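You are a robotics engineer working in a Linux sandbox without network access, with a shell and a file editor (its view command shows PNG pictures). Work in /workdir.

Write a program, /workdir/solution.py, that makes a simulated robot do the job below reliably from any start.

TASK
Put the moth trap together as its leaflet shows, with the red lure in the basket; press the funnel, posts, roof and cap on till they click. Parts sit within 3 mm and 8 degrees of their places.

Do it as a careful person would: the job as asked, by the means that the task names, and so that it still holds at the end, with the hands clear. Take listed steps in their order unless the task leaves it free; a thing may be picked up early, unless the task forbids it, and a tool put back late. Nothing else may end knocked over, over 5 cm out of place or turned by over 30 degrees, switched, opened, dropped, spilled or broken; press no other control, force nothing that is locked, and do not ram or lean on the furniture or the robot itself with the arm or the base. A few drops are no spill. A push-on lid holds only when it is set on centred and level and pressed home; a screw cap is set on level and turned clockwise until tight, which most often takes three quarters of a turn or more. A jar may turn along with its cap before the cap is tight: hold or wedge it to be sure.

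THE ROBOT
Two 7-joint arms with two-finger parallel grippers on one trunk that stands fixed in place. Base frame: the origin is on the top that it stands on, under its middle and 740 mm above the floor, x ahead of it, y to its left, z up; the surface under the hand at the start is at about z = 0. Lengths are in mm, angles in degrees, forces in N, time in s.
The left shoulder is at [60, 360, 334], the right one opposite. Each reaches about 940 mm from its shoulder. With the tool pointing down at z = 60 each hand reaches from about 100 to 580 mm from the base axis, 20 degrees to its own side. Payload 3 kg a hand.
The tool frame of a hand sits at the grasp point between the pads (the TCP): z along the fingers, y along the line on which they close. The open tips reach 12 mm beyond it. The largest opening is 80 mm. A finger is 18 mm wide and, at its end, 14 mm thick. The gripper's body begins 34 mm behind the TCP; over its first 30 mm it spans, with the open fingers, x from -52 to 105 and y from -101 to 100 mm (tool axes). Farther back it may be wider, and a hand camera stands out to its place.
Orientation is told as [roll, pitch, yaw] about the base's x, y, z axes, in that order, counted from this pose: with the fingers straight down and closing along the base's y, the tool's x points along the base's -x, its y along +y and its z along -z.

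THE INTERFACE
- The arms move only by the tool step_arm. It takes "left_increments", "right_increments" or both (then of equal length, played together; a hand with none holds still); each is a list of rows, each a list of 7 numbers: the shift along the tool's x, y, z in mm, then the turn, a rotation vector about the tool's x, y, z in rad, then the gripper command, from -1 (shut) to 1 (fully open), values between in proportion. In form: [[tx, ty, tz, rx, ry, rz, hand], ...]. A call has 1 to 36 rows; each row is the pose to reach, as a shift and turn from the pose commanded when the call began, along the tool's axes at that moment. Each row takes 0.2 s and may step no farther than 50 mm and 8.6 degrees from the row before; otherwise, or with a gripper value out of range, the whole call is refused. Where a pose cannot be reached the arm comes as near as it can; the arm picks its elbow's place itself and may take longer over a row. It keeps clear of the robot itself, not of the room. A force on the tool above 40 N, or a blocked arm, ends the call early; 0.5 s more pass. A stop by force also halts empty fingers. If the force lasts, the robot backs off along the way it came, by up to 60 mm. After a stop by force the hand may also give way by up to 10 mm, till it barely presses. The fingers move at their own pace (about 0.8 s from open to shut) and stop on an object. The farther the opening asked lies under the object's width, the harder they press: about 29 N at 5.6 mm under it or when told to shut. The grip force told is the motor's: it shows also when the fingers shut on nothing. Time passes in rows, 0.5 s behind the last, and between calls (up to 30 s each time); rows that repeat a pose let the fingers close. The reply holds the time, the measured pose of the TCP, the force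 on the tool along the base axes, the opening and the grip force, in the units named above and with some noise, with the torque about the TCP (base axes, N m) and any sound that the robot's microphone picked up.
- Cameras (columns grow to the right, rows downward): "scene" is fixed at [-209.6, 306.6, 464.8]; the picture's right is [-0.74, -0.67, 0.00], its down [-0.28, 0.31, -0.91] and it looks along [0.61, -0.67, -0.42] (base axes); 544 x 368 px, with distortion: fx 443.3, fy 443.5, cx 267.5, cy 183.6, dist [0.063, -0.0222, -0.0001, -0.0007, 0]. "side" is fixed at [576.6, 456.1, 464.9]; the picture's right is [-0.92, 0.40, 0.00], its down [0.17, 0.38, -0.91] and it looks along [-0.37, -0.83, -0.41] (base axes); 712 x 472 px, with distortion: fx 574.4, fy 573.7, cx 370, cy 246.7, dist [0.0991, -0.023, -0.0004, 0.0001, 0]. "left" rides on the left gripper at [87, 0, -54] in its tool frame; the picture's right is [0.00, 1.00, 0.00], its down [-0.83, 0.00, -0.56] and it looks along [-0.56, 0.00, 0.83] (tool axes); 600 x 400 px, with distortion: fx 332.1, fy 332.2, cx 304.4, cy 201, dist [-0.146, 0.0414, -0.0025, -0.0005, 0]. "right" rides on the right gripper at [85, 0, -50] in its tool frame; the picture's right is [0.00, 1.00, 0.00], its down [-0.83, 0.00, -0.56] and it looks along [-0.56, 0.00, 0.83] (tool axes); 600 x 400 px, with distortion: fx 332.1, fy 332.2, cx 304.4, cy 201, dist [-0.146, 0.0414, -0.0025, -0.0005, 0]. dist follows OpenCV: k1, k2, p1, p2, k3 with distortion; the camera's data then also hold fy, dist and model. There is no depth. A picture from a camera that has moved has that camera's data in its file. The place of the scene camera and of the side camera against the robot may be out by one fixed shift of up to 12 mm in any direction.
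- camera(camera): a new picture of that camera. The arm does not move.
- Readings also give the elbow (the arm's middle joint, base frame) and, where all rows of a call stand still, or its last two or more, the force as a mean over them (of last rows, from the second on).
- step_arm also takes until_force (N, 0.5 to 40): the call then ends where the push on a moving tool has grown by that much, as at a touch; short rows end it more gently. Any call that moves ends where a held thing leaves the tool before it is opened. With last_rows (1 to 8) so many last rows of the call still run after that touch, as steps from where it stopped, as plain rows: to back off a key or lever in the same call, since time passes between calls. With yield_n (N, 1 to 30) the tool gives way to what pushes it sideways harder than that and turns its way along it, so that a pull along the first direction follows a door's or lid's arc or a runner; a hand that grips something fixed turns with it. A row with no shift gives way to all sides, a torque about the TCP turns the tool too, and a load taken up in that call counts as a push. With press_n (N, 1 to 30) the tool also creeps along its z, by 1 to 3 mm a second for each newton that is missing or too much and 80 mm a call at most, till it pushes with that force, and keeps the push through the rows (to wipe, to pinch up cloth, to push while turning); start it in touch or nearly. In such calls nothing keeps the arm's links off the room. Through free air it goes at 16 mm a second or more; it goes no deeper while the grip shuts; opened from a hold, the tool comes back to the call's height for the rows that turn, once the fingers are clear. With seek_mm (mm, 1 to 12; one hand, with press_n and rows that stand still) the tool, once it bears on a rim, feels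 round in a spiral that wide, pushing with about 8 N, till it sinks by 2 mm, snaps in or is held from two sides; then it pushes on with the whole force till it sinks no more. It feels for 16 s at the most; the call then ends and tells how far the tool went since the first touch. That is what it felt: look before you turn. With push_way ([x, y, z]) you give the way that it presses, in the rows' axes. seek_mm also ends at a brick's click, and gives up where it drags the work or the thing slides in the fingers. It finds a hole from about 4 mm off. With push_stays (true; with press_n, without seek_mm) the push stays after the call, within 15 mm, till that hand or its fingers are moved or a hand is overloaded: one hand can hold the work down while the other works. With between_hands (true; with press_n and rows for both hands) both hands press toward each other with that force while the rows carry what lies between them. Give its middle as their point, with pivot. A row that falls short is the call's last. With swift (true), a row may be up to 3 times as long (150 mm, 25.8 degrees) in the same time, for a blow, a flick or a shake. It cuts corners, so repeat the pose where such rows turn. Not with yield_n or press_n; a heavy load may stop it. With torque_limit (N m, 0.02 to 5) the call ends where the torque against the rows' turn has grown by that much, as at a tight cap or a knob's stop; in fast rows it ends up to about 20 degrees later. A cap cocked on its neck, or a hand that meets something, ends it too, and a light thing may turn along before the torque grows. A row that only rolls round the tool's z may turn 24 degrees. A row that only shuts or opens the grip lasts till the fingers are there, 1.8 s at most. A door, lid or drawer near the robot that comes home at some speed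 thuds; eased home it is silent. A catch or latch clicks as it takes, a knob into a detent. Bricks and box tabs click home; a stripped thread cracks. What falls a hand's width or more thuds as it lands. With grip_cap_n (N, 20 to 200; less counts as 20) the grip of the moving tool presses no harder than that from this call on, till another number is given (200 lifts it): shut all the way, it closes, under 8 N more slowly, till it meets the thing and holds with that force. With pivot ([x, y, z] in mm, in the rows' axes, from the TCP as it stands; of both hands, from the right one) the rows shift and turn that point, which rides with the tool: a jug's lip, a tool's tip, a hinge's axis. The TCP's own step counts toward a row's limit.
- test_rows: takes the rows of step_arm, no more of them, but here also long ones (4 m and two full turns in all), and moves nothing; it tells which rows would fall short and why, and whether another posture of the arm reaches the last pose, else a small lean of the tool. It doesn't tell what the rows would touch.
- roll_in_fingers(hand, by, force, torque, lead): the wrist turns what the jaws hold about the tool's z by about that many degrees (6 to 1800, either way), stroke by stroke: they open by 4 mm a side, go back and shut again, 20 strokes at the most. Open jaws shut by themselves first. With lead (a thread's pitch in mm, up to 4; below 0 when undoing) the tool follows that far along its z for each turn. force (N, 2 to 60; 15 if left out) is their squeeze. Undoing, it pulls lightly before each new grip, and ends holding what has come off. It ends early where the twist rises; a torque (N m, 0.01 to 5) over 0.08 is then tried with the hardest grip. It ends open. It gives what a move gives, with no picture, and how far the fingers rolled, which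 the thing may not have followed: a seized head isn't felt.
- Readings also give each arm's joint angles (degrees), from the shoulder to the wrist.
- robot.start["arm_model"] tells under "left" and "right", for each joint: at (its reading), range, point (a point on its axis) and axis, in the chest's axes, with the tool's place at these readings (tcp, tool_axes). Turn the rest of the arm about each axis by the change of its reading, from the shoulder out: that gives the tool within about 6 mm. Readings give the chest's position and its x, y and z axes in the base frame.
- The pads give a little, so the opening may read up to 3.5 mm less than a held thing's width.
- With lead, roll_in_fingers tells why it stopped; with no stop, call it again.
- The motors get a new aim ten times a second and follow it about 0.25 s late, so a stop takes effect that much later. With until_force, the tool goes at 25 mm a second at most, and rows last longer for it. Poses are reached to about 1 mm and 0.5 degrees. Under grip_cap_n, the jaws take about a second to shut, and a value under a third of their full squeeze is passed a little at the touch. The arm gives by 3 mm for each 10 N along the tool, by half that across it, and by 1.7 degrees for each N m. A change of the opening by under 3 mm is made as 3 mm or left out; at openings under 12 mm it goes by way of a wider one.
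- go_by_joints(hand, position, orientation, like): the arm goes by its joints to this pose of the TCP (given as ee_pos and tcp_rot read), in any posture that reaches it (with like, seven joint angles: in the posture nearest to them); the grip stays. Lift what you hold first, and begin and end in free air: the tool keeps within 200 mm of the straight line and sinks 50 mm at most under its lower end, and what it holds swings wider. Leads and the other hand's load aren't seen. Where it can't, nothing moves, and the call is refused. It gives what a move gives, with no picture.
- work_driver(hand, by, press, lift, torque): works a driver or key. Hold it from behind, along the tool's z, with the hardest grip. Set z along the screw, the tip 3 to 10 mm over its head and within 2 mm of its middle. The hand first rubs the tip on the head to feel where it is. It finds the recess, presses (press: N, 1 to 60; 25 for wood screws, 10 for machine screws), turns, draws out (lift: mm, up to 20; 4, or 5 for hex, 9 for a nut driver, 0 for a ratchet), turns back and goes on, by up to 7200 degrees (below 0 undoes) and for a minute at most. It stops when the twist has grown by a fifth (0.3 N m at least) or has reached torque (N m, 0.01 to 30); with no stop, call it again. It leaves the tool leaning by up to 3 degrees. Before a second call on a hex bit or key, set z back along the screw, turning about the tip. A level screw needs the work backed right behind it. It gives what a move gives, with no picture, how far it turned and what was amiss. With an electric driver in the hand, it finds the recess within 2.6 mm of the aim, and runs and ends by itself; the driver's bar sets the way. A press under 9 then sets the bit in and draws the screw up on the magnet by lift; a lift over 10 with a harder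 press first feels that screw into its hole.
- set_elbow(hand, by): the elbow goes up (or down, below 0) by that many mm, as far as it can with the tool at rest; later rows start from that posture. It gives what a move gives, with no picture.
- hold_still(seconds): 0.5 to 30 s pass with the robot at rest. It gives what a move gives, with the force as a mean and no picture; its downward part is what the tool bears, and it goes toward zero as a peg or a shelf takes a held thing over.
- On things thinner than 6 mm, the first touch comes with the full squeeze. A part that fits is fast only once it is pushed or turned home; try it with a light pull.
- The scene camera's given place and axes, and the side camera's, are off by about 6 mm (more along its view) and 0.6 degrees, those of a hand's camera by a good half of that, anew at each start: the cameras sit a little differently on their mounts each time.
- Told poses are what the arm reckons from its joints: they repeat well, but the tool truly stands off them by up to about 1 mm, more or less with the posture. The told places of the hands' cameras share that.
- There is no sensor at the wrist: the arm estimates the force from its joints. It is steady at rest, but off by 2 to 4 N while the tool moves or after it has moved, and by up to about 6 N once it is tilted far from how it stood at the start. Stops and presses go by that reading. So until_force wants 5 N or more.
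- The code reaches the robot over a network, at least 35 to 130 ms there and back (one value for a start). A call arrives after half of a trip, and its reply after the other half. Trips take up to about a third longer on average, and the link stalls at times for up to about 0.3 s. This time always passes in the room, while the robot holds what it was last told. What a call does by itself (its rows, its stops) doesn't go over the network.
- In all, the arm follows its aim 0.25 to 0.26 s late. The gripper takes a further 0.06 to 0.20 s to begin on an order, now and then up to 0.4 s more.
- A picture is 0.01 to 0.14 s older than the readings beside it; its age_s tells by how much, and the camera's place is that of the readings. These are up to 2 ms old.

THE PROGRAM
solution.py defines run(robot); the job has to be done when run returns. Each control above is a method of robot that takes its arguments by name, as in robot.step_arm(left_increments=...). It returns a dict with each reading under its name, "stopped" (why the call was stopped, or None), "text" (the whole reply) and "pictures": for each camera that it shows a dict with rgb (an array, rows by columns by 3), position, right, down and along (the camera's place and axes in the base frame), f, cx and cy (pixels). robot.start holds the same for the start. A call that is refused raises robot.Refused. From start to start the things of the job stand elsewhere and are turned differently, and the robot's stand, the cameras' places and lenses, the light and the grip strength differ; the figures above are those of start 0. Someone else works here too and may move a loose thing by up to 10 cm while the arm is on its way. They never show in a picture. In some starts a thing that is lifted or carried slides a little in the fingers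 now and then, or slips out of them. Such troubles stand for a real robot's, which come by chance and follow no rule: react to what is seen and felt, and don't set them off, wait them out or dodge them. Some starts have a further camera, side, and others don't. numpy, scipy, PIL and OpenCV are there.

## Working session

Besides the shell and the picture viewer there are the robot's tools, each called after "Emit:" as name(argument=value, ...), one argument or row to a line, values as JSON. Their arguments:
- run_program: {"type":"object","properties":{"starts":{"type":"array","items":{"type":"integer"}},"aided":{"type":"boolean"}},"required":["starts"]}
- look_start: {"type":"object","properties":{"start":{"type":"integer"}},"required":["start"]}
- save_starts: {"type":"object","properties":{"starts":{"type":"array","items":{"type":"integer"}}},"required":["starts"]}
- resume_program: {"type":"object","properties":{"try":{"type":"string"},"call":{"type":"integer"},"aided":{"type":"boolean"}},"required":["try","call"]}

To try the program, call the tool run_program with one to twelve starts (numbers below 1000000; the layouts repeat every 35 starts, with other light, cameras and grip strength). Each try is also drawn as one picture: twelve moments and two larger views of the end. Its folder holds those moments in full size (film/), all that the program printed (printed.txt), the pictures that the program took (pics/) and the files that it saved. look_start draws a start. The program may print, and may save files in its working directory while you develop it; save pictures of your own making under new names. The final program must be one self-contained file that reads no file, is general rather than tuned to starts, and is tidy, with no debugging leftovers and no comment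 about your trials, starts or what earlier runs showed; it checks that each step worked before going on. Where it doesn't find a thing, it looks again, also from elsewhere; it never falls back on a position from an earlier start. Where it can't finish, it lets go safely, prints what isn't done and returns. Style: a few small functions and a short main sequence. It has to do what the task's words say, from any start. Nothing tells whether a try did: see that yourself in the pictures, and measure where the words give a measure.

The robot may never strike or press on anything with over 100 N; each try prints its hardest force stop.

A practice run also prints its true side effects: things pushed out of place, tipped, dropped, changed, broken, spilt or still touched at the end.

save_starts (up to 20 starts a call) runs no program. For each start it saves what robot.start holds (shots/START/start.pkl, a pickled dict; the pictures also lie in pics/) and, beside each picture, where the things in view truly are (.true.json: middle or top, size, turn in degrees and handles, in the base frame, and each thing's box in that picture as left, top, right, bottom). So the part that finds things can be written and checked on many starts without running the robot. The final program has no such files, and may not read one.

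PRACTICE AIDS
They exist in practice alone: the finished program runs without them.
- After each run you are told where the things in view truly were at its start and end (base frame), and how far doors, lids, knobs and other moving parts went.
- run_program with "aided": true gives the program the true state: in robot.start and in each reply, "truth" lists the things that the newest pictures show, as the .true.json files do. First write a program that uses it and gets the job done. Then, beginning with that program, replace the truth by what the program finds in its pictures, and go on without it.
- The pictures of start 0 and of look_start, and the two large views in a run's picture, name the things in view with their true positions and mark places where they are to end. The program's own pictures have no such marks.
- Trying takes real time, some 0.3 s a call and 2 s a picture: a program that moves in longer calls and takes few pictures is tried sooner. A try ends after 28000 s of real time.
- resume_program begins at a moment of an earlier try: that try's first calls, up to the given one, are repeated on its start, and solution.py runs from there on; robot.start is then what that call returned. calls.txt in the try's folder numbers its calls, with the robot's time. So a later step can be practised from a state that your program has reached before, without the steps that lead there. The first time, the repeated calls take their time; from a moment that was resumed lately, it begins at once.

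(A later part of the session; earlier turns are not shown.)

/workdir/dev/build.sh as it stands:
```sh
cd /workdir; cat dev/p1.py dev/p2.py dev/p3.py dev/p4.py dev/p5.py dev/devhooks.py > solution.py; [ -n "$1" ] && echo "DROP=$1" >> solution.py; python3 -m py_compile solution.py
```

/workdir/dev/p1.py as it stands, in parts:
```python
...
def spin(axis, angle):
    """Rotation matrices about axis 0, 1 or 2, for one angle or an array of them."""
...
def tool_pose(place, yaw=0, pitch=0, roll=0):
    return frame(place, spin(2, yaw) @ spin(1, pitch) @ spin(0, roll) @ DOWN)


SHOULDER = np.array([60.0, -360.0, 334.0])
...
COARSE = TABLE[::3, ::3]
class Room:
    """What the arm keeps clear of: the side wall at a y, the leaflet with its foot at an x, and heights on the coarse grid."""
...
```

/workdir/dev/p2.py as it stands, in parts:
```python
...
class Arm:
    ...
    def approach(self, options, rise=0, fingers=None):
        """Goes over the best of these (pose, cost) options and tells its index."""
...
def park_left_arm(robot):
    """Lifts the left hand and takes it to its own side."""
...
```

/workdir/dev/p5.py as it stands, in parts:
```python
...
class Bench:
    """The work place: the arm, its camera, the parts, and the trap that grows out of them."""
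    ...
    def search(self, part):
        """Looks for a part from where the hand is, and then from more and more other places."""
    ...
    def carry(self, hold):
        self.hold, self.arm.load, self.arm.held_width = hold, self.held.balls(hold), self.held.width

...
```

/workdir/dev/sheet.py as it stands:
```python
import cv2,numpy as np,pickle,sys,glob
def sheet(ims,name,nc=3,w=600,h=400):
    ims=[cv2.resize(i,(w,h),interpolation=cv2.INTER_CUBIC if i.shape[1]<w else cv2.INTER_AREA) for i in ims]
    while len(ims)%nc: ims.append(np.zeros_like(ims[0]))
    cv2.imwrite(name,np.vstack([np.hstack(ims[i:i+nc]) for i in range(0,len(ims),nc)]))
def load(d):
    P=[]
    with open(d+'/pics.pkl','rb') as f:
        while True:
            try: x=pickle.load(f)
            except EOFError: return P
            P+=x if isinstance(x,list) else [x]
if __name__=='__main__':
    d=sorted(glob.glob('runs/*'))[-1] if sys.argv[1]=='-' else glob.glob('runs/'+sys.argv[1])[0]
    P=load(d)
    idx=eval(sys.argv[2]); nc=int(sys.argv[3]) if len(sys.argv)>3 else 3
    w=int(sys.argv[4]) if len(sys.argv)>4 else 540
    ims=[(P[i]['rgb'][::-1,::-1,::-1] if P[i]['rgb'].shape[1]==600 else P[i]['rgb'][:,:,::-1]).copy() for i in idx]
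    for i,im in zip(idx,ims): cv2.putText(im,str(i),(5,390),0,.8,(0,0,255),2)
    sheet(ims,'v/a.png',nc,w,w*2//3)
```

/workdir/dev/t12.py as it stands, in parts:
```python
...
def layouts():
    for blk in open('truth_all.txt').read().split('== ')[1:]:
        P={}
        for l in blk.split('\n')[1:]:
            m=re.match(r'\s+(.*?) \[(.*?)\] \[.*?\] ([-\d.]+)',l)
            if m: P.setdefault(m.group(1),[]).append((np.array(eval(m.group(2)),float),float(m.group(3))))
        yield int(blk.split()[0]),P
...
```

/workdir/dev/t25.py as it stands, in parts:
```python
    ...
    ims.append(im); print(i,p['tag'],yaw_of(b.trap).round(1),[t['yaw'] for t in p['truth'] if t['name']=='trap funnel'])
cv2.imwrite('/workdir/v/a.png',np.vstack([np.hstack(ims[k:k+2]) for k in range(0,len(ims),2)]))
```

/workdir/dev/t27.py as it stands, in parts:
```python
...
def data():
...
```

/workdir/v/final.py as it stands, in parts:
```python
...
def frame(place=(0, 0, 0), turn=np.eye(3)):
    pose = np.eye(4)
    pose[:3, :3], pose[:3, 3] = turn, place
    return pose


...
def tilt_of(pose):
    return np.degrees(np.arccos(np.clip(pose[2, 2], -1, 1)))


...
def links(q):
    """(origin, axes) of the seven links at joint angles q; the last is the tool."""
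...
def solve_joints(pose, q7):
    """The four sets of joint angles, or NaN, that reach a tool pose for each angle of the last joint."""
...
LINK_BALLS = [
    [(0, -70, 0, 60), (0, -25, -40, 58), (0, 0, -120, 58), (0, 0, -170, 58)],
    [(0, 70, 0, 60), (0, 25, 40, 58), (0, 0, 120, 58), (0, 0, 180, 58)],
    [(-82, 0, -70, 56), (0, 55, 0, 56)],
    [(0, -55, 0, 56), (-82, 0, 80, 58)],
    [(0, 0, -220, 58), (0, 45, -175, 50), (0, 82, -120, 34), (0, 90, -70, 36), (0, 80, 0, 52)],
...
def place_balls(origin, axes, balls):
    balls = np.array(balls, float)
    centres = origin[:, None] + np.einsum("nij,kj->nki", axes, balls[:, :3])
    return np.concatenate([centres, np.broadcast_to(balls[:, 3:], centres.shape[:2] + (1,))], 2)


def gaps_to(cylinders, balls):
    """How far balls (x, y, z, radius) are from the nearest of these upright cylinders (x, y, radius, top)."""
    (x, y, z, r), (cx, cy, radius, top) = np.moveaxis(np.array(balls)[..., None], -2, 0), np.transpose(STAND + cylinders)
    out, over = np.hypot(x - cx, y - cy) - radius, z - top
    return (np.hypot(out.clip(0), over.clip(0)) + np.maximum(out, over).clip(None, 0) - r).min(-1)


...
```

```bash
cd /workdir && cat > dev/t28.py <<'EOF'
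from t27 import *
B,P,N=data()
def uniq(L):
    o={}
    for T,q,op,fn in L:
        if np.hypot(T[0,3]-60,T[1,3]+360)<300: o[tuple((T[:3,3]/2).round())+tuple((q/3).round())]=(T,q,op,fn)
    return list(o.values())
B,P=uniq(B),uniq(P)
def exact(T,q):
    s=solve_joints(T,np.linspace(q[6]-1,q[6]+1,9)); s=s[~np.isnan(s).any(1)]
    if not len(s): return q
    s=s[np.abs(s-q).sum(1).argmin()]
    return s if np.abs(s-q).max()<15 else q
QB,QP=np.array([exact(T,q) for T,q,_,_ in B]),np.array([exact(T,q) for T,q,_,_ in P]); QN=np.array([q for q,_ in N])
import pickle; pickle.dump((QB,QP,QN,[b[3] for b in B],[p[3] for p in P],[n[1] for n in N]),open('/workdir/v/guard.pkl','wb'))
def table(q):
    ch=links(q); pl=[place_balls(*l,b) for l,b in zip(ch,LINK_BALLS)]
    far=np.concatenate(pl[4:],1); near=np.concatenate(pl[:2],1)
    own=(np.linalg.norm(far[:,:,None,:3]-near[:,None,:,:3],axis=3)-far[:,:,None,3]-near[:,None,:,3])
    st=np.array([gaps_to([],far[:,i]) for i in range(far.shape[1])]).T
    return np.concatenate([own,st[...,None]],2)
names=['L%d%s'%(i+1,b) for i in (4,5,6) for b in LINK_BALLS[i]]
TB,TP=table(QB),table(QP)
print(len(QB),len(QP))
for i,n in enumerate(names): print('%-28s'%n,'pos min',TP[:,i].min(0).round().astype(int),'  B min',TB[:,i].min(0).round().astype(int))
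print()
for q,t in zip(QB,TB):
    o=np.argsort(t.min(1))[:3]
    print(q.round().astype(int),*['%s-%d:%.0f'%(names[i],t[i].argmin(),t[i].min()) for i in o])
EOF
cd dev; python3 t28.py
```

```text
59 1476
L5(0, 0, -220, 58)           pos min [ 87 143 197 234  80  84  71  67 267]   B min [ 79 134 197 232  80  84  71  67 264]
L5(0, 45, -175, 50)          pos min [ 67 109 170 207  69  68  51  63 242]   B min [ 87 136 190 224  70  75  76  84 250]
L5(0, 82, -120, 34)          pos min [ 38  68 124 159  46  43  57  90 192]   B min [ 72 118 162 198  48  77  97 122 206]
L5(0, 90, -70, 36)           pos min [ 28  43  87 116  36  46  84 127 143]   B min [ 66 105 132 163  39  82 121 156 169]
L5(0, 80, 0, 52)             pos min [ 43  41  54  69  48  76 130 178  80]   B min [ 77  99 100 119  49 104 158 200 117]
L6(0, 0, 0, 52)              pos min [ 50  86 102 120  37  96 162 204 108]   B min [ 36  73 102 118  37  97 162 204 129]
L6(-45, 0, 0, 50)            pos min [ 53  81 104 121  63 106 153 196  72]   B min [ 57  90 108 124  63 106 159 197  98]
L6(-88, 0, -30, 50)          pos min [ 18  49  71  93  31  66 109 146  39]   B min [ 41  73  92 117  36  67 108 146  66]
L6(-88, 0, 25, 48)           pos min [ 41  64  72  87  39  85 143 186  48]   B min [ 61  74  71  85  53  86 143 188  62]
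L7(0, 0, -130, 46)           pos min [ 76  86  65  67  64 114 179 223  28]   B min [ 92  89  63  66  79 116 183 232  68]
L7(0, -65, -122, 28)         pos min [ 99  73  62  65  93 118 174 224  51]   B min [118  96  62  64  98 136 198 241  68]
L7(87, 0, -58, 24)           pos min [ 55  56  28  16  42  88 146 196  15]   B min [ 74  61  31  16  44 102 183 237  12]
L7(50, 0, -78, 14)           pos min [103 103  77  67  90 139 196 245  47]   B min [114 107  78  67  90 151 230 282  62]
L7(-36, 0, -66, 22)          pos min [122 107  64  47  96 150 225 276  14]   B min [128 111  61  46 120 164 240 293  39]
L7(0, -80, -56, 23)          pos min [111  95  52  44  85 129 207 263  10]   B min [144 131  71  52 148 186 253 299  42]
L7(0, -80, -92, 29)          pos min [104  71  43  45  83 118 190 243  24]   B min [134 100  52  45 119 151 218 263  43]
L7(0, -48, -56, 23)          pos min [118 116  81  64 114 159 216 268  13]   B min [145 135  89  66 140 197 257 304  53]
L7(0, -48, -92, 29)          pos min [120  94  72  64 107 148 204 255  26]   B min [131 112  78  64 118 165 223 268  59]
L7(0, -16, -56, 23)          pos min [129 130  95  74 131 160 221 273  25]   B min [151 140  98  76 133 192 264 312  63]
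L7(0, -16, -92, 29)          pos min [120 111  84  74 105 157 221 267  35]   B min [129 116  84  74 117 160 231 276  69]
L7(0, 16, -56, 23)           pos min [115 114  95  80 128 163 222 275  41]   B min [160 146  90  74 131 190 265 318  68]
L7(0, 16, -92, 29)           pos min [123 119  82  74 102 149 218 266  38]   B min [131 119  76  71 121 159 229 280  69]
L7(0, 48, -56, 23)           pos min [ 96  89  81  75 127 138 200 254  24]   B min [163 141  86  68 133 191 265 318  58]
L7(0, 48, -92, 29)           pos min [111 104  79  70 102 140 200 253  28]   B min [131 112  71  65 128 161 229 281  63]
L7(0, 80, -56, 23)           pos min [ 81  66  59  54  97 113 180 236  15]   B min [158 137  77  55 140 197 268 321  46]
L7(0, 80, -92, 29)           pos min [ 98  84  63  62  87 116 181 235  27]   B min [125 111  73  66 135 168 232 284  63]

[   1   10    8  160 -153  -17 -151] L7(0, -80, -92, 29)-8:43 L7(0, -80, -56, 23)-8:44 L7(0, -65, -122, 28)-2:62
[   1   10    8  160 -153  -17 -151] L7(0, -80, -92, 29)-8:43 L7(0, -80, -56, 23)-8:44 L7(0, -65, -122, 28)-2:62
[   1    9    8  160 -154  -18 -150] L7(0, -80, -92, 29)-8:44 L7(0, -80, -56, 23)-8:44 L7(0, -65, -122, 28)-2:62
[ 22   3   8 171 -15  54  -1] L7(87, 0, -58, 24)-8:38 L7(0, 80, -56, 23)-8:70 L7(0, 48, -56, 23)-8:70
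[ 23   6   7 171 -17  51   0] L7(87, 0, -58, 24)-8:35 L7(0, 80, -56, 23)-8:65 L7(0, 48, -56, 23)-8:65
[-16  13  48 166 146 -15  38] L7(-36, 0, -66, 22)-8:41 L6(-88, 0, -30, 50)-4:47 L6(-88, 0, 25, 48)-4:65
[-20  13  50 166 148 -16  35] L7(-36, 0, -66, 22)-8:40 L6(-88, 0, -30, 50)-4:43 L6(-88, 0, 25, 48)-4:59
[  44   14  -32  164 -148  -17  -26] L7(-36, 0, -66, 22)-8:45 L7(0, 48, -56, 23)-8:65 L7(0, 48, -92, 29)-8:65
[  44   14  -32  164 -148  -17  -27] L7(-36, 0, -66, 22)-8:44 L7(0, 48, -56, 23)-8:65 L7(0, 48, -92, 29)-8:65
[  46   13  -33  164 -150  -17  -24] L7(-36, 0, -66, 22)-8:44 L7(0, 48, -56, 23)-8:65 L7(0, 48, -92, 29)-8:65
[  -4   18   -8  157 -156  -25 -182] L7(87, 0, -58, 24)-8:34 L7(0, -80, -56, 23)-8:53 L7(0, -80, -92, 29)-8:59
[ 99  17 -58 170   8  49 -19] L7(87, 0, -58, 24)-8:37 L7(0, 80, -56, 23)-8:64 L7(0, 48, -56, 23)-8:65
[ 96  13 -54 169   2  55 -13] L7(87, 0, -58, 24)-8:41 L7(0, 48, -56, 23)-8:70 L7(0, 80, -56, 23)-8:71
[  18   19   33  161  134  -22 -146] L7(87, 0, -58, 24)-8:38 L7(0, 80, -56, 23)-8:74 L7(50, 0, -78, 14)-8:77
[-75  -4 113 173 -14  50 -11] L7(87, 0, -58, 24)-8:44 L6(0, 0, 0, 52)-4:48 L7(0, 80, -56, 23)-8:61
[-104  -17  120  166 -144  -16  -62] L6(-88, 0, -30, 50)-4:37 L5(0, 90, -70, 36)-4:39 L7(-36, 0, -66, 22)-8:44
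[-103  -16  120  166 -145  -16  -61] L6(-88, 0, -30, 50)-4:36 L5(0, 90, -70, 36)-4:40 L7(-36, 0, -66, 22)-8:44
[ -16    7   23  165 -164  -18  -10] L7(-36, 0, -66, 22)-8:44 L6(-88, 0, -30, 50)-4:49 L6(-88, 0, 25, 48)-4:56
[ -48   25   51  159  127  -23 -108] L7(87, 0, -58, 24)-8:36 L7(50, 0, -78, 14)-8:86 L6(-88, 0, -30, 50)-4:97
[-27  13  39 163 163 -17  28] L7(-36, 0, -66, 22)-8:39 L6(-88, 0, -30, 50)-4:55 L7(0, 0, -130, 46)-2:66
[-43 -32 106 172  32  53 -40] L7(87, 0, -58, 24)-8:37 L6(0, 0, 0, 52)-4:47 L7(0, 80, -56, 23)-8:60
[-44 -32 106 172  32  52 -40] L7(87, 0, -58, 24)-8:36 L6(0, 0, 0, 52)-4:47 L7(0, 80, -56, 23)-8:59
[  86   31  -60  161 -144  -27  -66] L7(-36, 0, -66, 22)-8:48 L7(0, -80, -56, 23)-8:50 L7(0, -48, -56, 23)-8:53
[  86   31  -59  161 -144  -27  -66] L7(-36, 0, -66, 22)-8:47 L7(0, -80, -56, 23)-8:49 L7(0, -48, -56, 23)-8:53
[ 79  10 -83 172  33  57  -6] L7(87, 0, -58, 24)-3:41 L6(0, 0, 0, 52)-0:47 L7(0, -80, -56, 23)-8:60
[ 83  23 -81 171  50  65 -14] L7(87, 0, -58, 24)-8:45 L7(0, -80, -56, 23)-8:52 L6(0, 0, 0, 52)-0:52
[ 83  23 -81 171  50  65 -14] L7(87, 0, -58, 24)-8:45 L7(0, -80, -56, 23)-8:51 L6(0, 0, 0, 52)-0:52
[118  32 -87 174  52  61 -28] L7(87, 0, -58, 24)-8:20 L6(0, 0, 0, 52)-0:36 L5(0, 0, -220, 58)-7:67
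[121  41 -85 173  58  67 -34] L7(87, 0, -58, 24)-8:20 L6(0, 0, 0, 52)-0:40 L7(50, 0, -78, 14)-8:68
[ 116  -21 -102  167  123  -16  -86] L6(-88, 0, -30, 50)-0:41 L7(87, 0, -58, 24)-8:42 L6(-45, 0, 0, 50)-0:57
[126  31 -74 170  30  57 -36] L7(87, 0, -58, 24)-8:38 L6(0, 0, 0, 52)-0:57 L7(0, 80, -56, 23)-8:67
[-85  -8  84 174  42  58  -6] L6(0, 0, 0, 52)-4:37 L7(0, -80, -56, 23)-8:42 L7(87, 0, -58, 24)-3:51
[-96 -23  96 171  54  70 -17] L7(0, -80, -56, 23)-8:43 L7(87, 0, -58, 24)-3:48 L6(0, 0, 0, 52)-4:49
[-61 -45 101 172  63  70 -37] L7(87, 0, -58, 24)-8:12 L6(0, 0, 0, 52)-4:44 L7(50, 0, -78, 14)-8:62
[-69 -45  99 172  62  76 -32] L7(87, 0, -58, 24)-8:20 L6(0, 0, 0, 52)-4:46 L7(0, -48, -56, 23)-8:63
[ 32  10  27 169  -6  50   6] L7(87, 0, -58, 24)-8:28 L7(0, -16, -56, 23)-8:75 L7(0, 16, -56, 23)-8:76
[ 27   2  29 170   7  59   0] L7(87, 0, -58, 24)-3:37 L5(0, 0, -220, 58)-7:77 L7(0, -48, -56, 23)-8:79
[ 27   2  29 170   8  59   0] L7(87, 0, -58, 24)-3:37 L5(0, 0, -220, 58)-7:77 L7(0, -48, -56, 23)-8:78
[ 29  11  36 169 -18  51   8] L7(87, 0, -58, 24)-8:29 L5(0, 90, -70, 36)-4:62 L7(0, 80, -56, 23)-8:66
[ 58  -1  19 172 -12  57  -3] L7(87, 0, -58, 24)-3:36 L7(0, 80, -56, 23)-8:48 L7(0, 48, -56, 23)-8:58
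[ 45  -1   5 172  14  56   2] L7(87, 0, -58, 24)-3:36 L5(0, 0, -220, 58)-7:70 L7(0, -48, -56, 23)-8:73
[ 95  10 -28 169   9  50  -6] L7(87, 0, -58, 24)-8:28 L7(0, -16, -56, 23)-8:75 L7(0, 16, -56, 23)-8:76
[ 31  -2  23 172  13  57   1] L7(87, 0, -58, 24)-3:35 L5(0, 0, -220, 58)-7:71 L7(0, -48, -56, 23)-8:75
[ 52  10  25 164 -16  68   3] L7(0, 80, -56, 23)-8:52 L7(87, 0, -58, 24)-3:55 L6(-88, 0, 25, 48)-8:62
[ 22   4  14 167 -40  67  -6] L7(0, 80, -56, 23)-8:46 L5(0, 90, -70, 36)-4:62 L7(0, 80, -92, 29)-8:64
[ 54   6   1 165  -8  68   0] L7(87, 0, -58, 24)-2:50 L7(0, 80, -56, 23)-8:83 L7(0, 48, -56, 23)-8:83
[  3   8  28 166   6  63   9] L7(87, 0, -58, 24)-3:52 L7(0, -48, -56, 23)-8:78 L7(0, -80, -56, 23)-8:80
[-26   9  55 167   2  65  13] L7(87, 0, -58, 24)-2:52 L7(0, -48, -56, 23)-8:80 L7(0, -80, -56, 23)-8:82
[ 52   7  -3 166  -2  65   3] L7(87, 0, -58, 24)-3:42 L7(0, 16, -56, 23)-8:79 L7(0, -16, -56, 23)-8:80
[ 17   6  31 166  -6  66   6] L7(87, 0, -58, 24)-2:42 L7(0, 16, -56, 23)-8:81 L7(0, -16, -56, 23)-8:82
[-51 -10 110 167   1  66  -8] L7(87, 0, -58, 24)-2:46 L6(0, 0, 0, 52)-4:77 L7(0, 48, -56, 23)-8:82
[  7   6  14 165   9  68   4] L7(87, 0, -58, 24)-2:53 L7(0, -48, -56, 23)-8:81 L7(0, -80, -56, 23)-8:83
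[-77 -12 108 166  21  70  -8] L7(87, 0, -58, 24)-2:48 L7(0, -48, -56, 23)-8:81 L6(0, 0, 0, 52)-4:81
[-74 -12 110 166  18  69  -8] L7(87, 0, -58, 24)-2:44 L6(0, 0, 0, 52)-4:80 L7(0, -48, -56, 23)-8:82
[-43   9  89 166 -12  74   6] L7(87, 0, -58, 24)-4:44 L6(0, 0, 0, 52)-4:77 L5(0, 80, 0, 52)-4:78
[ 75   6 -17 165  -8  68  -4] L7(87, 0, -58, 24)-2:55 L7(0, 80, -56, 23)-8:80 L7(0, 48, -56, 23)-8:82
[ 75   6 -17 165  -8  68  -4] L7(87, 0, -58, 24)-2:55 L7(0, 80, -56, 23)-8:79 L7(0, 48, -56, 23)-8:82
[ 87   1 -61 168  12  66   0] L7(87, 0, -58, 24)-2:45 L6(0, 0, 0, 52)-0:77 L7(0, -48, -56, 23)-8:79
[ 78  -1 -54 169  13  65   1] L7(87, 0, -58, 24)-2:45 L7(0, -80, -56, 23)-8:76 L7(0, -48, -56, 23)-8:76
```

```bash
cd /workdir && cat > dev/t29.py <<'EOF'
from lib import *
import pickle
from scipy.optimize import least_squares
QB,QP,QN,nB,nP,nN=pickle.load(open('/workdir/v/guard.pkl','rb'))
def pts(q,c):
    o,a=links(q)[6]; return o[:,None]+np.einsum('nij,kj->nki',a,c)
def gap(q,x,full=False):
    b=x[1:].reshape(-1,4); p=pts(q,b[:,:3])
    d=np.hypot(p[...,0]-60,p[...,1]+360); over=(p[...,2]-x[0]).clip(0)
    g=np.hypot(d,over)-b[:,3]
    return g if full else g.min(1)
rng=np.random.default_rng(0)
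def res(x): return np.r_[gap(QB,x)-1,0.5*np.minimum(gap(QP,x),0),0.02*(x-x0)]
best=None
for K in (3,4,5):
  for t in range(12):
    x0=np.r_[334,np.array([[87,0,-58,120],[0,-80,-70,125],[0,80,-70,125],[-30,0,-60,125],[0,0,0,110]])[:K].ravel()].astype(float)
    r=least_squares(res,x0+rng.normal(size=len(x0))*20*(t>0),loss='soft_l1',f_scale=3)
    if best is None or r.cost<best.cost: best=r
  x=best.x; print(K,best.cost,x[0],'\n',x[1:].reshape(-1,4).round()); print(gap(QB,x).round().astype(int)); g=gap(QP,x); o=np.argsort(g)[:12]; print([(round(g[i]),nP[i],QP[i].round().astype(int).tolist()) for i in o])
EOF
cd dev; python3 t29.py
```

```text
3 186.81096749334233 334.0 
 [[   4.  -10.  -30.  145.]
 [  21.  -11. -123.  187.]
 [ -15.   57.    4.  123.]]
[  3   3   3   3   1   1   0   1   1   2 -19   2   2   2  -2   0   0  -1   9   4   0  -1   1   0   1   3   2   2   4 -10   1   0   0  -1  -6   3  -1  -1   5   0   0   3
  -1  -2   3   3   3   2  -2  -2   3   2   2  -1   2   1   1   2   2]
[(-3, '012_start110/', [53, -9, -39, 168, 145, -9, -146]), (-3, '020_start173/', [17, 6, 31, 167, -6, 66, 6]), (-1, '012_start110/', [55, 1, -39, 167, 144, 0, -141]), (-1, '020_start165/', [-46, -20, 99, 174, 14, 49, -27]), (-1, '012_start110/', [53, -9, -37, 168, 142, -9, -141]), (-1, '020_start165/', [-58, -46, 97, 173, 61, 72, -36]), (-1, '020_start169/', [52, -2, -2, 173, 14, 56, 2]), (-1, '012_start110/', [55, 7, -37, 167, 144, 5, -139]), (0, '020_start169/', [30, -2, 24, 172, 11, 57, 1]), (0, '020_start169/', [51, 10, 24, 164, -15, 67, 2]), (0, '020_start169/', [52, 23, 19, 160, -22, 60, 9]), (0, '020_start165/', [-103, -16, 120, 166, -145, -16, -61])]
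4 186.81096749334233 334.0 
 [[   4.  -10.  -30.  145.]
 [  21.  -11. -123.  187.]
 [ -15.   57.    4.  123.]]
[  3   3   3   3   1   1   0   1   1   2 -19   2   2   2  -2   0   0  -1   9   4   0  -1   1   0   1   3   2   2   4 -10   1   0   0  -1  -6   3  -1  -1   5   0   0   3
  -1  -2   3   3   3   2  -2  -2   3   2   2  -1   2   1   1   2   2]
[(-3, '012_start110/', [53, -9, -39, 168, 145, -9, -146]), (-3, '020_start173/', [17, 6, 31, 167, -6, 66, 6]), (-1, '012_start110/', [55, 1, -39, 167, 144, 0, -141]), (-1, '020_start165/', [-46, -20, 99, 174, 14, 49, -27]), (-1, '012_start110/', [53, -9, -37, 168, 142, -9, -141]), (-1, '020_start165/', [-58, -46, 97, 173, 61, 72, -36]), (-1, '020_start169/', [52, -2, -2, 173, 14, 56, 2]), (-1, '012_start110/', [55, 7, -37, 167, 144, 5, -139]), (0, '020_start169/', [30, -2, 24, 172, 11, 57, 1]), (0, '020_start169/', [51, 10, 24, 164, -15, 67, 2]), (0, '020_start169/', [52, 23, 19, 160, -22, 60, 9]), (0, '020_start165/', [-103, -16, 120, 166, -145, -16, -61])]
5 130.38164092944967 336.2269074166547 
 [[ 111.   -8. -101.  104.]
 [   4.  -63.  -68.  143.]
 [  33.   68.  -70.  136.]
 [  -7.    1.  -60.  152.]
 [   2.    2.  -34.  152.]]
[ 1  1  1  3  1  0  0  2  1  2  0  3  2  1  1  2  2  1  1 -1  2  0  1  0  4  6  5  2  2  1  2 -4 -3 -2 -5  1 -1 -1  0 -2  1  0  0  3  1  0  4  4 -5 -6  1  3  3 -1 -2  4
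  3  4  4]
[(-6, '020_start173/', [17, 6, 31, 167, -6, 66, 6]), (-2, '020_start169/', [64, -1, 13, 172, -12, 57, -3]), (-2, '020_start165/', [-58, -46, 97, 173, 61, 72, -36]), (-2, '020_start169/', [32, -1, 32, 171, 2, 57, 0]), (-1, '020_start169/', [61, -1, 13, 172, -9, 57, -2]), (-1, '020_start173/', [-49, 10, 91, 166, -12, 75, 8]), (-1, '020_start169/', [25, -1, 46, 171, -5, 58, -2]), (0, '020_start169/', [38, -1, 33, 171, -5, 57, -2]), (0, '020_start165/', [19, 7, 26, 166, 131, -7, -164]), (0, '020_start169/', [56, -1, 1, 172, 8, 57, 1]), (0, '020_start169/', [29, 11, 36, 169, -18, 52, 8]), (0, '020_start165/', [-20, 13, 51, 166, 148, -16, 35])]
```

```bash
cd /workdir && cat > dev/e3.py <<'EOF'

def run(robot):
    import pickle
    bench=Bench(robot); arm=bench.arm; park_left_arm(robot); bench.arm.room=Room(-600,460,np.zeros(COARSE.shape[:2]))
    rng=np.random.default_rng(1); out=[]
    def rows(poses):
        c=np.linalg.inv(arm.pose)@np.array(poses)
        return np.c_[c[:,:3,3],Rotation.from_matrix(c[:,:3,:3]).as_rotvec(),np.ones(len(c))].tolist()
    arm.approach([(tool_pose((330,-300,260),15,40),0)])
    for k in range(260):
        az=rng.uniform(-30,85); yaw=az+rng.uniform(-50,50); pitch=rng.uniform(42,80); z=rng.uniform(10,110); roll=rng.uniform(-10,10)*(k%3==0)
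        way=spin(2,az)[:,0]
        poses=[tool_pose(np.r_[SHOULDER[:2],z]+way*r,yaw,pitch,roll) for r in [270,230,200]+list(np.arange(185,88,-3))]
        try: r=robot.test_rows(right_increments=rows(poses))
        except robot.Refused as e: r={'text':'REF '+str(e)}
        out.append((poses,r['text']))
        if k<4: print(r.keys(),r['text'][:1500])
    pickle.dump(out,open('probe.pkl','wb'))
EOF
cat dev/p1.py dev/p2.py dev/p3.py dev/p4.py dev/p5.py dev/devhooks.py dev/e3.py > solution.py; python3 -m py_compile solution.py
```

```text
(no output)
```

Emit:
run_program(
  starts=[0],
  aided=true,
)

```text
start 0: the program ran to its end; ended at 29 s after 263 calls; force stops 0; side effects: none; picture: runs/021_start0/film.png
truly, at the start (base frame, mm): trap bucket middle [241.0, -199.0, 43.0], turned 17.0 degrees; lure basket middle [350.0, -177.0, 22.0], turned 113.0 degrees; red lure middle [376.0, -252.0, 16.0], turned -115.0 degrees; trap funnel middle [265.0, -11.0, 22.0], turned 19.0 degrees; roof post middle [288.0, -300.0, 39.0], turned -90.0 degrees; roof post middle [340.0, -300.0, 39.0], turned -90.0 degrees; trap roof middle [427.0, -47.0, 9.0], turned -94.0 degrees; basket cap middle [464.0, -365.0, 13.0], turned 59.0 degrees; leaflet middle [615.0, -200.0, 133.0], turned -90.0 degrees; cracked barrel middle [329.0, 135.0, 58.0], turned -90.0 degrees
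truly, at the end (base frame, mm): trap bucket middle [241.0, -199.0, 43.0], turned 17.0 degrees; lure basket middle [350.0, -177.0, 22.0], turned 113.0 degrees; red lure middle [376.0, -252.0, 16.0], turned -115.0 degrees; trap funnel middle [265.0, -11.0, 22.0], turned 19.0 degrees; roof post middle [288.0, -300.0, 39.0], turned -90.0 degrees; roof post middle [340.0, -300.0, 39.0], turned -90.0 degrees; trap roof middle [427.0, -47.0, 9.0], turned -94.0 degrees; basket cap middle [464.0, -365.0, 13.0], turned 59.0 degrees; leaflet middle [615.0, -200.0, 133.0], turned -90.0 degrees
dict_keys(['stopped', 'text', 'right hand would fall short', 'truth', 'pictures']) right hand would fall short: row 16, 17, 18, 19, 20, 21, 22, 23, 24, 25, 26, 27, 28, 29, 30, 31, 32, 33, 34, 35, 36 (row 16: the arm would meet the robot's body; short by 4.0 mm and 0.0 degrees; no clear posture reaches the last pose from here)
dict_keys(['stopped', 'text', 'right hand would fall short', 'truth', 'pictures']) right hand would fall short: row 20, 21, 22, 23, 24, 25, 26, 27, 28, 29, 30, 31, 32, 33, 34, 35, 36 (row 20: the arm would meet the robot's body; short by 4.0 mm and 0.0 degrees; no clear posture reaches the last pose from here)
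dict_keys(['stopped', 'text', 'right hand would fall short', 'truth', 'pictures']) right hand would fall short: row 29, 30, 31, 32, 33, 34, 35, 36 (row 29: the arm would meet the robot's body; short by 5.0 mm and 0.0 degrees; no clear posture reaches the last pose from here)
dict_keys(['stopped', 'text', 'right hand would fall short', 'truth', 'pictures']) right hand would fall short: row 22, 23, 24, 25, 26, 27, 28, 29, 30, 31, 32, 33, 34, 35, 36 (row 22: the arm would meet the robot's body; short by 6.0 mm and 0.0 degrees; no clear posture reaches the last pose from here)
```

```bash
cd /workdir && sh dev/build.sh && cat > dev/t30.py <<'EOF'
from t27 import *
import pickle
from scipy.optimize import least_squares
out=pickle.load(open('/workdir/runs/021_start0/probe.pkl','rb'))
TB=[];TP=[]
import collections; c=collections.Counter()
for poses,t in out:
    m=re.search(r'\(row (\d+): (.*?); short by ([\d.]+) mm and ([\d.]+)',t)
    c[m.group(2) if m else t[:40]]+=1
    if m and 'body' in m.group(2) and int(m.group(1))>3:
        k=int(m.group(1))-1; T=poses[k].copy(); w=T[:2,3]-SHOULDER[:2]; T[:2,3]+=w/np.linalg.norm(w)*float(m.group(3)); TB.append(T)
print(c,len(TB))
QB,QP,QN,nB,nP,nN=pickle.load(open('/workdir/v/guard.pkl','rb'))
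tf=lambda Q:np.array([frame(*links(q)[6]) for q in Q])
TB=np.array(TB); TL,TP=tf(QB),tf(QP)
def gap(T,x,full=False):
    b=x[2:].reshape(-1,4); p=T[:,None,:3,3]+np.einsum('nij,kj->nki',T[:,:3,:3],b[:,:3])
    d=np.hypot(p[...,0]-60,p[...,1]+360); over=(x[0]-p[...,2]).clip(0)
    g=np.hypot(d,over)-b[:,3]
    return g if full else g.min(1)
rng=np.random.default_rng(0)
def res(x): return np.r_[gap(TB,x),gap(TL,x)-1,0.5*np.minimum(gap(TP,x),0),0.02*(x-x0)]
for K in (3,4,5,6):
  best=None
  for t in range(10):
    x0=np.r_[50,0,np.array([[87,0,-58,120],[0,-80,-70,125],[0,80,-70,125],[-30,0,-60,125],[0,0,0,110],[0,0,-130,150]])[:K].ravel()].astype(float)
    r=least_squares(res,x0+rng.normal(size=len(x0))*20*(t>0),loss='soft_l1',f_scale=3)
    if best is None or r.cost<best.cost: best=r
  x=best.x; print(K,best.cost,x[0],'\n',x[2:].reshape(-1,4).round(),np.bincount(gap(np.r_[TB,TL],x,1).argmin(1))); print(np.percentile(gap(TB,x),[0,5,25,50,75,95,100]),np.percentile(gap(TL,x),[0,5,25,50,75,95,100]),np.sort(gap(TP,x))[:8])
EOF
cd dev; python3 t30.py
```

```text
Counter({"the arm would meet the robot's body": 251, 'joint 4 at its end (1 is at the shoulder)': 6, 'every row is in reach': 3}) 237
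3 1861.5209417991007 61.132215525644746 
 [[  2. -51.  12. 107.]
 [ 20.  -3. -95. 183.]
 [ -9.  48.  -9. 131.]] [ 95  74 127]
[-27.69  -9.48  -2.04   0.55   2.82   5.28   8.69] [-17.44  -8.99  -2.7    0.1    1.49   9.76  13.21] [-11.79  -3.48  -2.88  -2.27  -1.95  -1.76  -1.73  -1.4 ]
4 1718.5556470579093 60.649556860687866 
 [[ -1. -51.   6. 113.]
 [  2. -82. -70. 127.]
 [ -7.  49.  -6. 128.]
 [ 17.   4. -86. 179.]] [102   3 117  74]
[-27.99  -9.96  -2.09   0.51   2.59   5.35  10.25] [-10.66  -8.71  -2.19   0.46   1.5    4.39  16.31] [-8.76 -3.52 -2.95 -1.84 -1.82 -1.62 -1.49 -1.24]
5 1679.6589249018614 62.089769287467995 
 [[  32.    8.  -72.  159.]
 [  12.  -22. -182.  183.]
 [  -8.   49.   -8.  130.]
 [ -26.   13.  -63.  130.]
 [  -1.  -50.    5.  114.]] [ 61   8 116   5 106]
[-27.29  -8.97  -2.2    0.64   2.54   5.66  10.28] [-10.14  -7.98  -1.79   0.53   1.47   3.97  19.96] [-7.95 -3.62 -2.96 -1.87 -1.84 -1.83 -1.51 -1.47]
6 1669.996257839287 61.23090534468809 
 [[  73.   13.  -53.  119.]
 [  -0.  -50.    4.  115.]
 [  -6.   56.  -33.  138.]
 [ -29.   -1.  -20.  121.]
 [  -3.   49.    1.  120.]
 [  12.  -22. -170.  182.]] [ 47 111   5   3 121   9]
[-27.68  -8.65  -2.09   0.79   2.54   5.79  12.84] [-10.47  -7.7   -1.98   0.26   1.39   5.16  19.51] [-8.36 -3.4  -3.25 -2.71 -2.06 -2.04 -1.99 -1.85]
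```

```bash
cd /workdir && cat > dev/t31.py <<'EOF'
from t27 import *
import pickle
from scipy.optimize import least_squares
out=pickle.load(open('/workdir/runs/021_start0/probe.pkl','rb'))
TB=[]
for poses,t in out:
    m=re.search(r'\(row (\d+): (.*?); short by ([\d.]+) mm and ([\d.]+)',t)
    if m and 'body' in m.group(2) and int(m.group(1))>3:
        k=int(m.group(1))-1; T=poses[k].copy(); w=T[:2,3]-SHOULDER[:2]; T[:2,3]+=w/np.linalg.norm(w)*float(m.group(3)); TB.append((T,80))
B,P,N=data()
def uniq(L):
    o={}
    for T,q,op,fn in L:
        if np.hypot(T[0,3]-60,T[1,3]+360)<260: o[tuple((T[:3,3]/2).round())+tuple((q/3).round())]=(T,op)
    return list(o.values())
TL,TP=uniq(B),uniq(P)
def sample(L):
    o=[]
    for T,op in L:
        pts=[(9*sx,s*(op/2+14),12) for s in (-1,1) for sx in (-1,1)]+[(105,0,-50),(105,0,-80),(-52,0,-45),(-52,0,-80)]+[(sx*30,s*100,z) for s in (-1,1) for sx in (-1,1) for z in (-40,)]
        o.append(carry(T,pts))
    return np.array(o)
SB,SL,SP=sample(TB),sample(TL),sample(TP)
import matplotlib; matplotlib.use('Agg'); import matplotlib.pyplot as plt
fig,ax=plt.subplots(2,2,figsize=(13,10))
col=['r']*4+['b']*2+['g']*2+['k']*4
for S,row,mk in ((SB,0,'o'),(SL,0,'x'),(SP,1,'.')):
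    d=np.hypot(S[...,0]-60,S[...,1]+360); k=d.argmin(1); i=np.arange(len(S)); az=np.degrees(np.arctan2(S[i,k,1]+360,S[i,k,0]-60))
    ax[row,0].scatter(d[i,k],S[i,k,2],c=[col[j] for j in k],marker=mk,s=14); ax[row,1].scatter(d[i,k],az,c=[col[j] for j in k],marker=mk,s=14)
for a in ax.flat: a.set_xlim(70,150); a.grid()
for a in ax[:,0]: a.set_ylim(-20,280)
plt.savefig('/workdir/v/a.png',dpi=75)
EOF
cd dev; python3 t31.py
```

```text
Traceback (most recent call last):
  File "/workdir/dev/t31.py", line 24, in <module>
    import matplotlib; matplotlib.use('Agg'); import matplotlib.pyplot as plt
    ^^^^^^^^^^^^^^^^^
ModuleNotFoundError: No module named 'matplotlib'
```

```bash
cd /workdir && python3 - <<'EOF'
s=open('dev/t31.py').read()
s=s[:s.index('import matplotlib')]+'''
im=np.full((900,1300,3),255,np.uint8)
col=[(0,0,255)]*4+[(255,0,0)]*2+[(0,160,0)]*2+[(0,0,0)]*4
for row in (0,1):
  for c in (0,1):
    for d in range(70,151,10): x=int(30+650*c+(d-70)*7); cv2.line(im,(x,450*row+10),(x,450*row+430),(210,210,210)); cv2.putText(im,str(d),(x-10,450*row+445),0,.4,(0,0,0))
    for v in (range(0,281,40) if c==0 else range(-60,121,30)): y=int(450*row+420-(v*1.45 if c==0 else (v+60)*2.2)); cv2.line(im,(30+650*c,y),(600+650*c,y),(210,210,210)); cv2.putText(im,str(v),(650*c,y),0,.4,(0,0,0))
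for S,row,mk in ((SB,0,-1),(SL,0,1),(SP,1,-1)):
    d=np.hypot(S[...,0]-60,S[...,1]+360); k=d.argmin(1); i=np.arange(len(S)); az=np.degrees(np.arctan2(S[i,k,1]+360,S[i,k,0]-60))
    for dd,z,a,j in zip(d[i,k],S[i,k,2],az,k):
        if dd<152:
            cv2.circle(im,(int(30+(dd-70)*7),int(450*row+420-z*1.45)),3 if mk<0 else 5,col[j],mk); cv2.circle(im,(int(680+(dd-70)*7),int(450*row+420-(a+60)*2.2)),3 if mk<0 else 5,col[j],mk)
cv2.imwrite('/workdir/v/a.png',im)
'''
open('dev/t31.py','w').write(s)
EOF
cd dev; python3 t31.py
```

```text
(no output)
```

View /workdir/v/a.png

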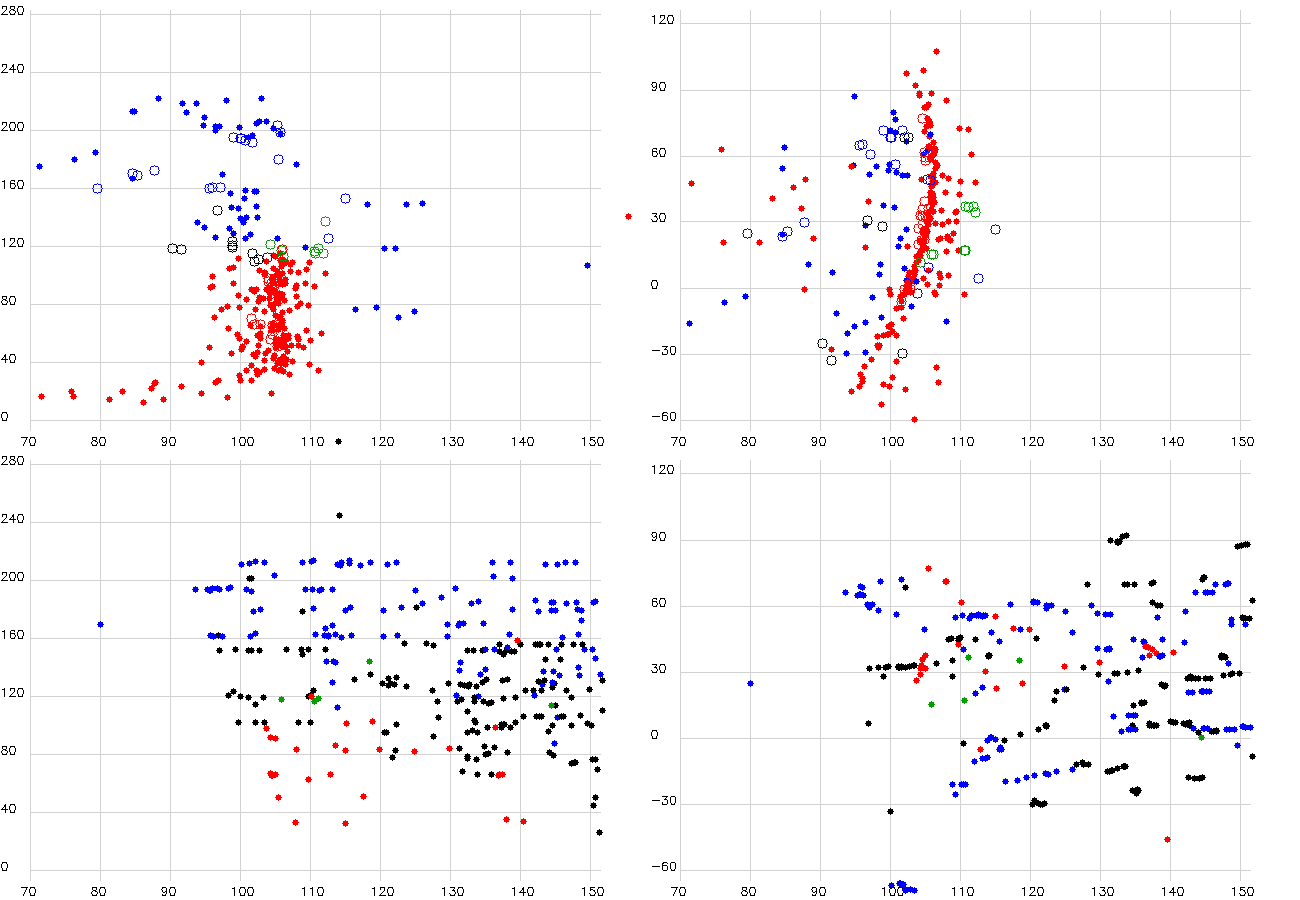

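```bash
cd /workdir && cat > dev/t32.py <<'EOF'
from t27 import *
B,P,N=data()
o=sorted(P,key=lambda p:carry(p[0],(-52,0,-34))[2])[:14]
for T,q,op,fn in o: print(fn,T[:3,3],'tilt %.0f'%(180-tilt_of(T)),carry(T,[(-52,0,-34),(-52,0,-64)])[:,2],carry(T,(-36,0,-66))[2]-22)
import os; os.chdir('/workdir')
from t12 import layouts
for n,L in layouts():
    near=[(k,int(np.hypot(c[0]-60,c[1]+360)),c[:2].astype(int).tolist()) for k,v in L.items() for c,_ in v if np.hypot(c[0]-60,c[1]+360)<190]
    if near: print(n,near)
EOF
cd dev; python3 t32.py
```

```text
015_start128/ [264.4 182.5  16.3] tilt 50 [-1.47 17.89] 9.403550358933625
015_start128/ [264.4 182.5  16.3] tilt 50 [-1.47 17.89] 9.403550358933625
015_start128/ [264.4 182.5  16.3] tilt 50 [-1.47 17.89] 9.403550358933625
015_start127/ [ 211.3 -281.5   16.4] tilt 48 [ 0.4  20.44] 11.681128800861096
015_start127/ [ 211.3 -281.5   16.5] tilt 48 [ 0.5  20.54] 11.781128800861097
015_start126/ [ 244.8 -321.7   16.5] tilt 48 [ 0.61 20.68] 11.909339038998723
015_start126/ [ 244.9 -321.7   16.5] tilt 48 [ 0.61 20.68] 11.909339038998723
016_start132/ [ 206.4 -245.    16.7] tilt 48 [ 0.81 20.88] 12.10933903899872
016_start132/ [ 206.4 -244.9   16.8] tilt 48 [ 0.91 20.98] 12.20933903899872
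019_start162/ [ 211.8 -280.1   17.7] tilt 48 [ 1.6  21.59] 12.853739038783246
019_start162/ [ 211.8 -280.2   17.8] tilt 48 [ 1.7  21.69] 12.953739038783255
016_start134/ [ 115.7 -243.5   30.7] tilt 60 [ 2.57 17.52] 10.39145687439568
020_start169/ [ 114.6 -243.5   30.8] tilt 60 [ 2.77 17.77] 10.6228844164673
016_start134/ [ 115.7 -243.6   30.7] tilt 60 [ 2.86 17.95] 10.784159479019088
1 [('roof post', 187, [238, -300])]
2 [('basket cap', 189, [201, -233]), ('lure basket', 131, [144, -461]), ('roof post', 187, [238, -300])]
3 [('red lure', 183, [237, -313])]
5 [('trap funnel', 184, [192, -231])]
9 [('lure basket', 134, [107, -486]), ('trap bucket', 181, [241, -343])]
10 [('lure basket', 153, [142, -230])]
19 [('lure basket', 147, [207, -369])]
21 [('basket cap', 188, [245, -322])]
22 [('basket cap', 170, [211, -281])]
25 [('basket cap', 132, [187, -324])]
27 [('basket cap', 184, [206, -247]), ('red lure', 143, [145, -245])]
28 [('red lure', 163, [147, -222])]
29 [('red lure', 126, [115, -246])]
31 [('lure basket', 176, [134, -200]), ('roof post', 178, [238, -350])]
32 [('lure basket', 141, [193, -407]), ('roof post', 187, [238, -300])]
33 [('lure basket', 168, [201, -267])]
34 [('red lure', 187, [246, -335]), ('roof post', 187, [238, -300])]
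```

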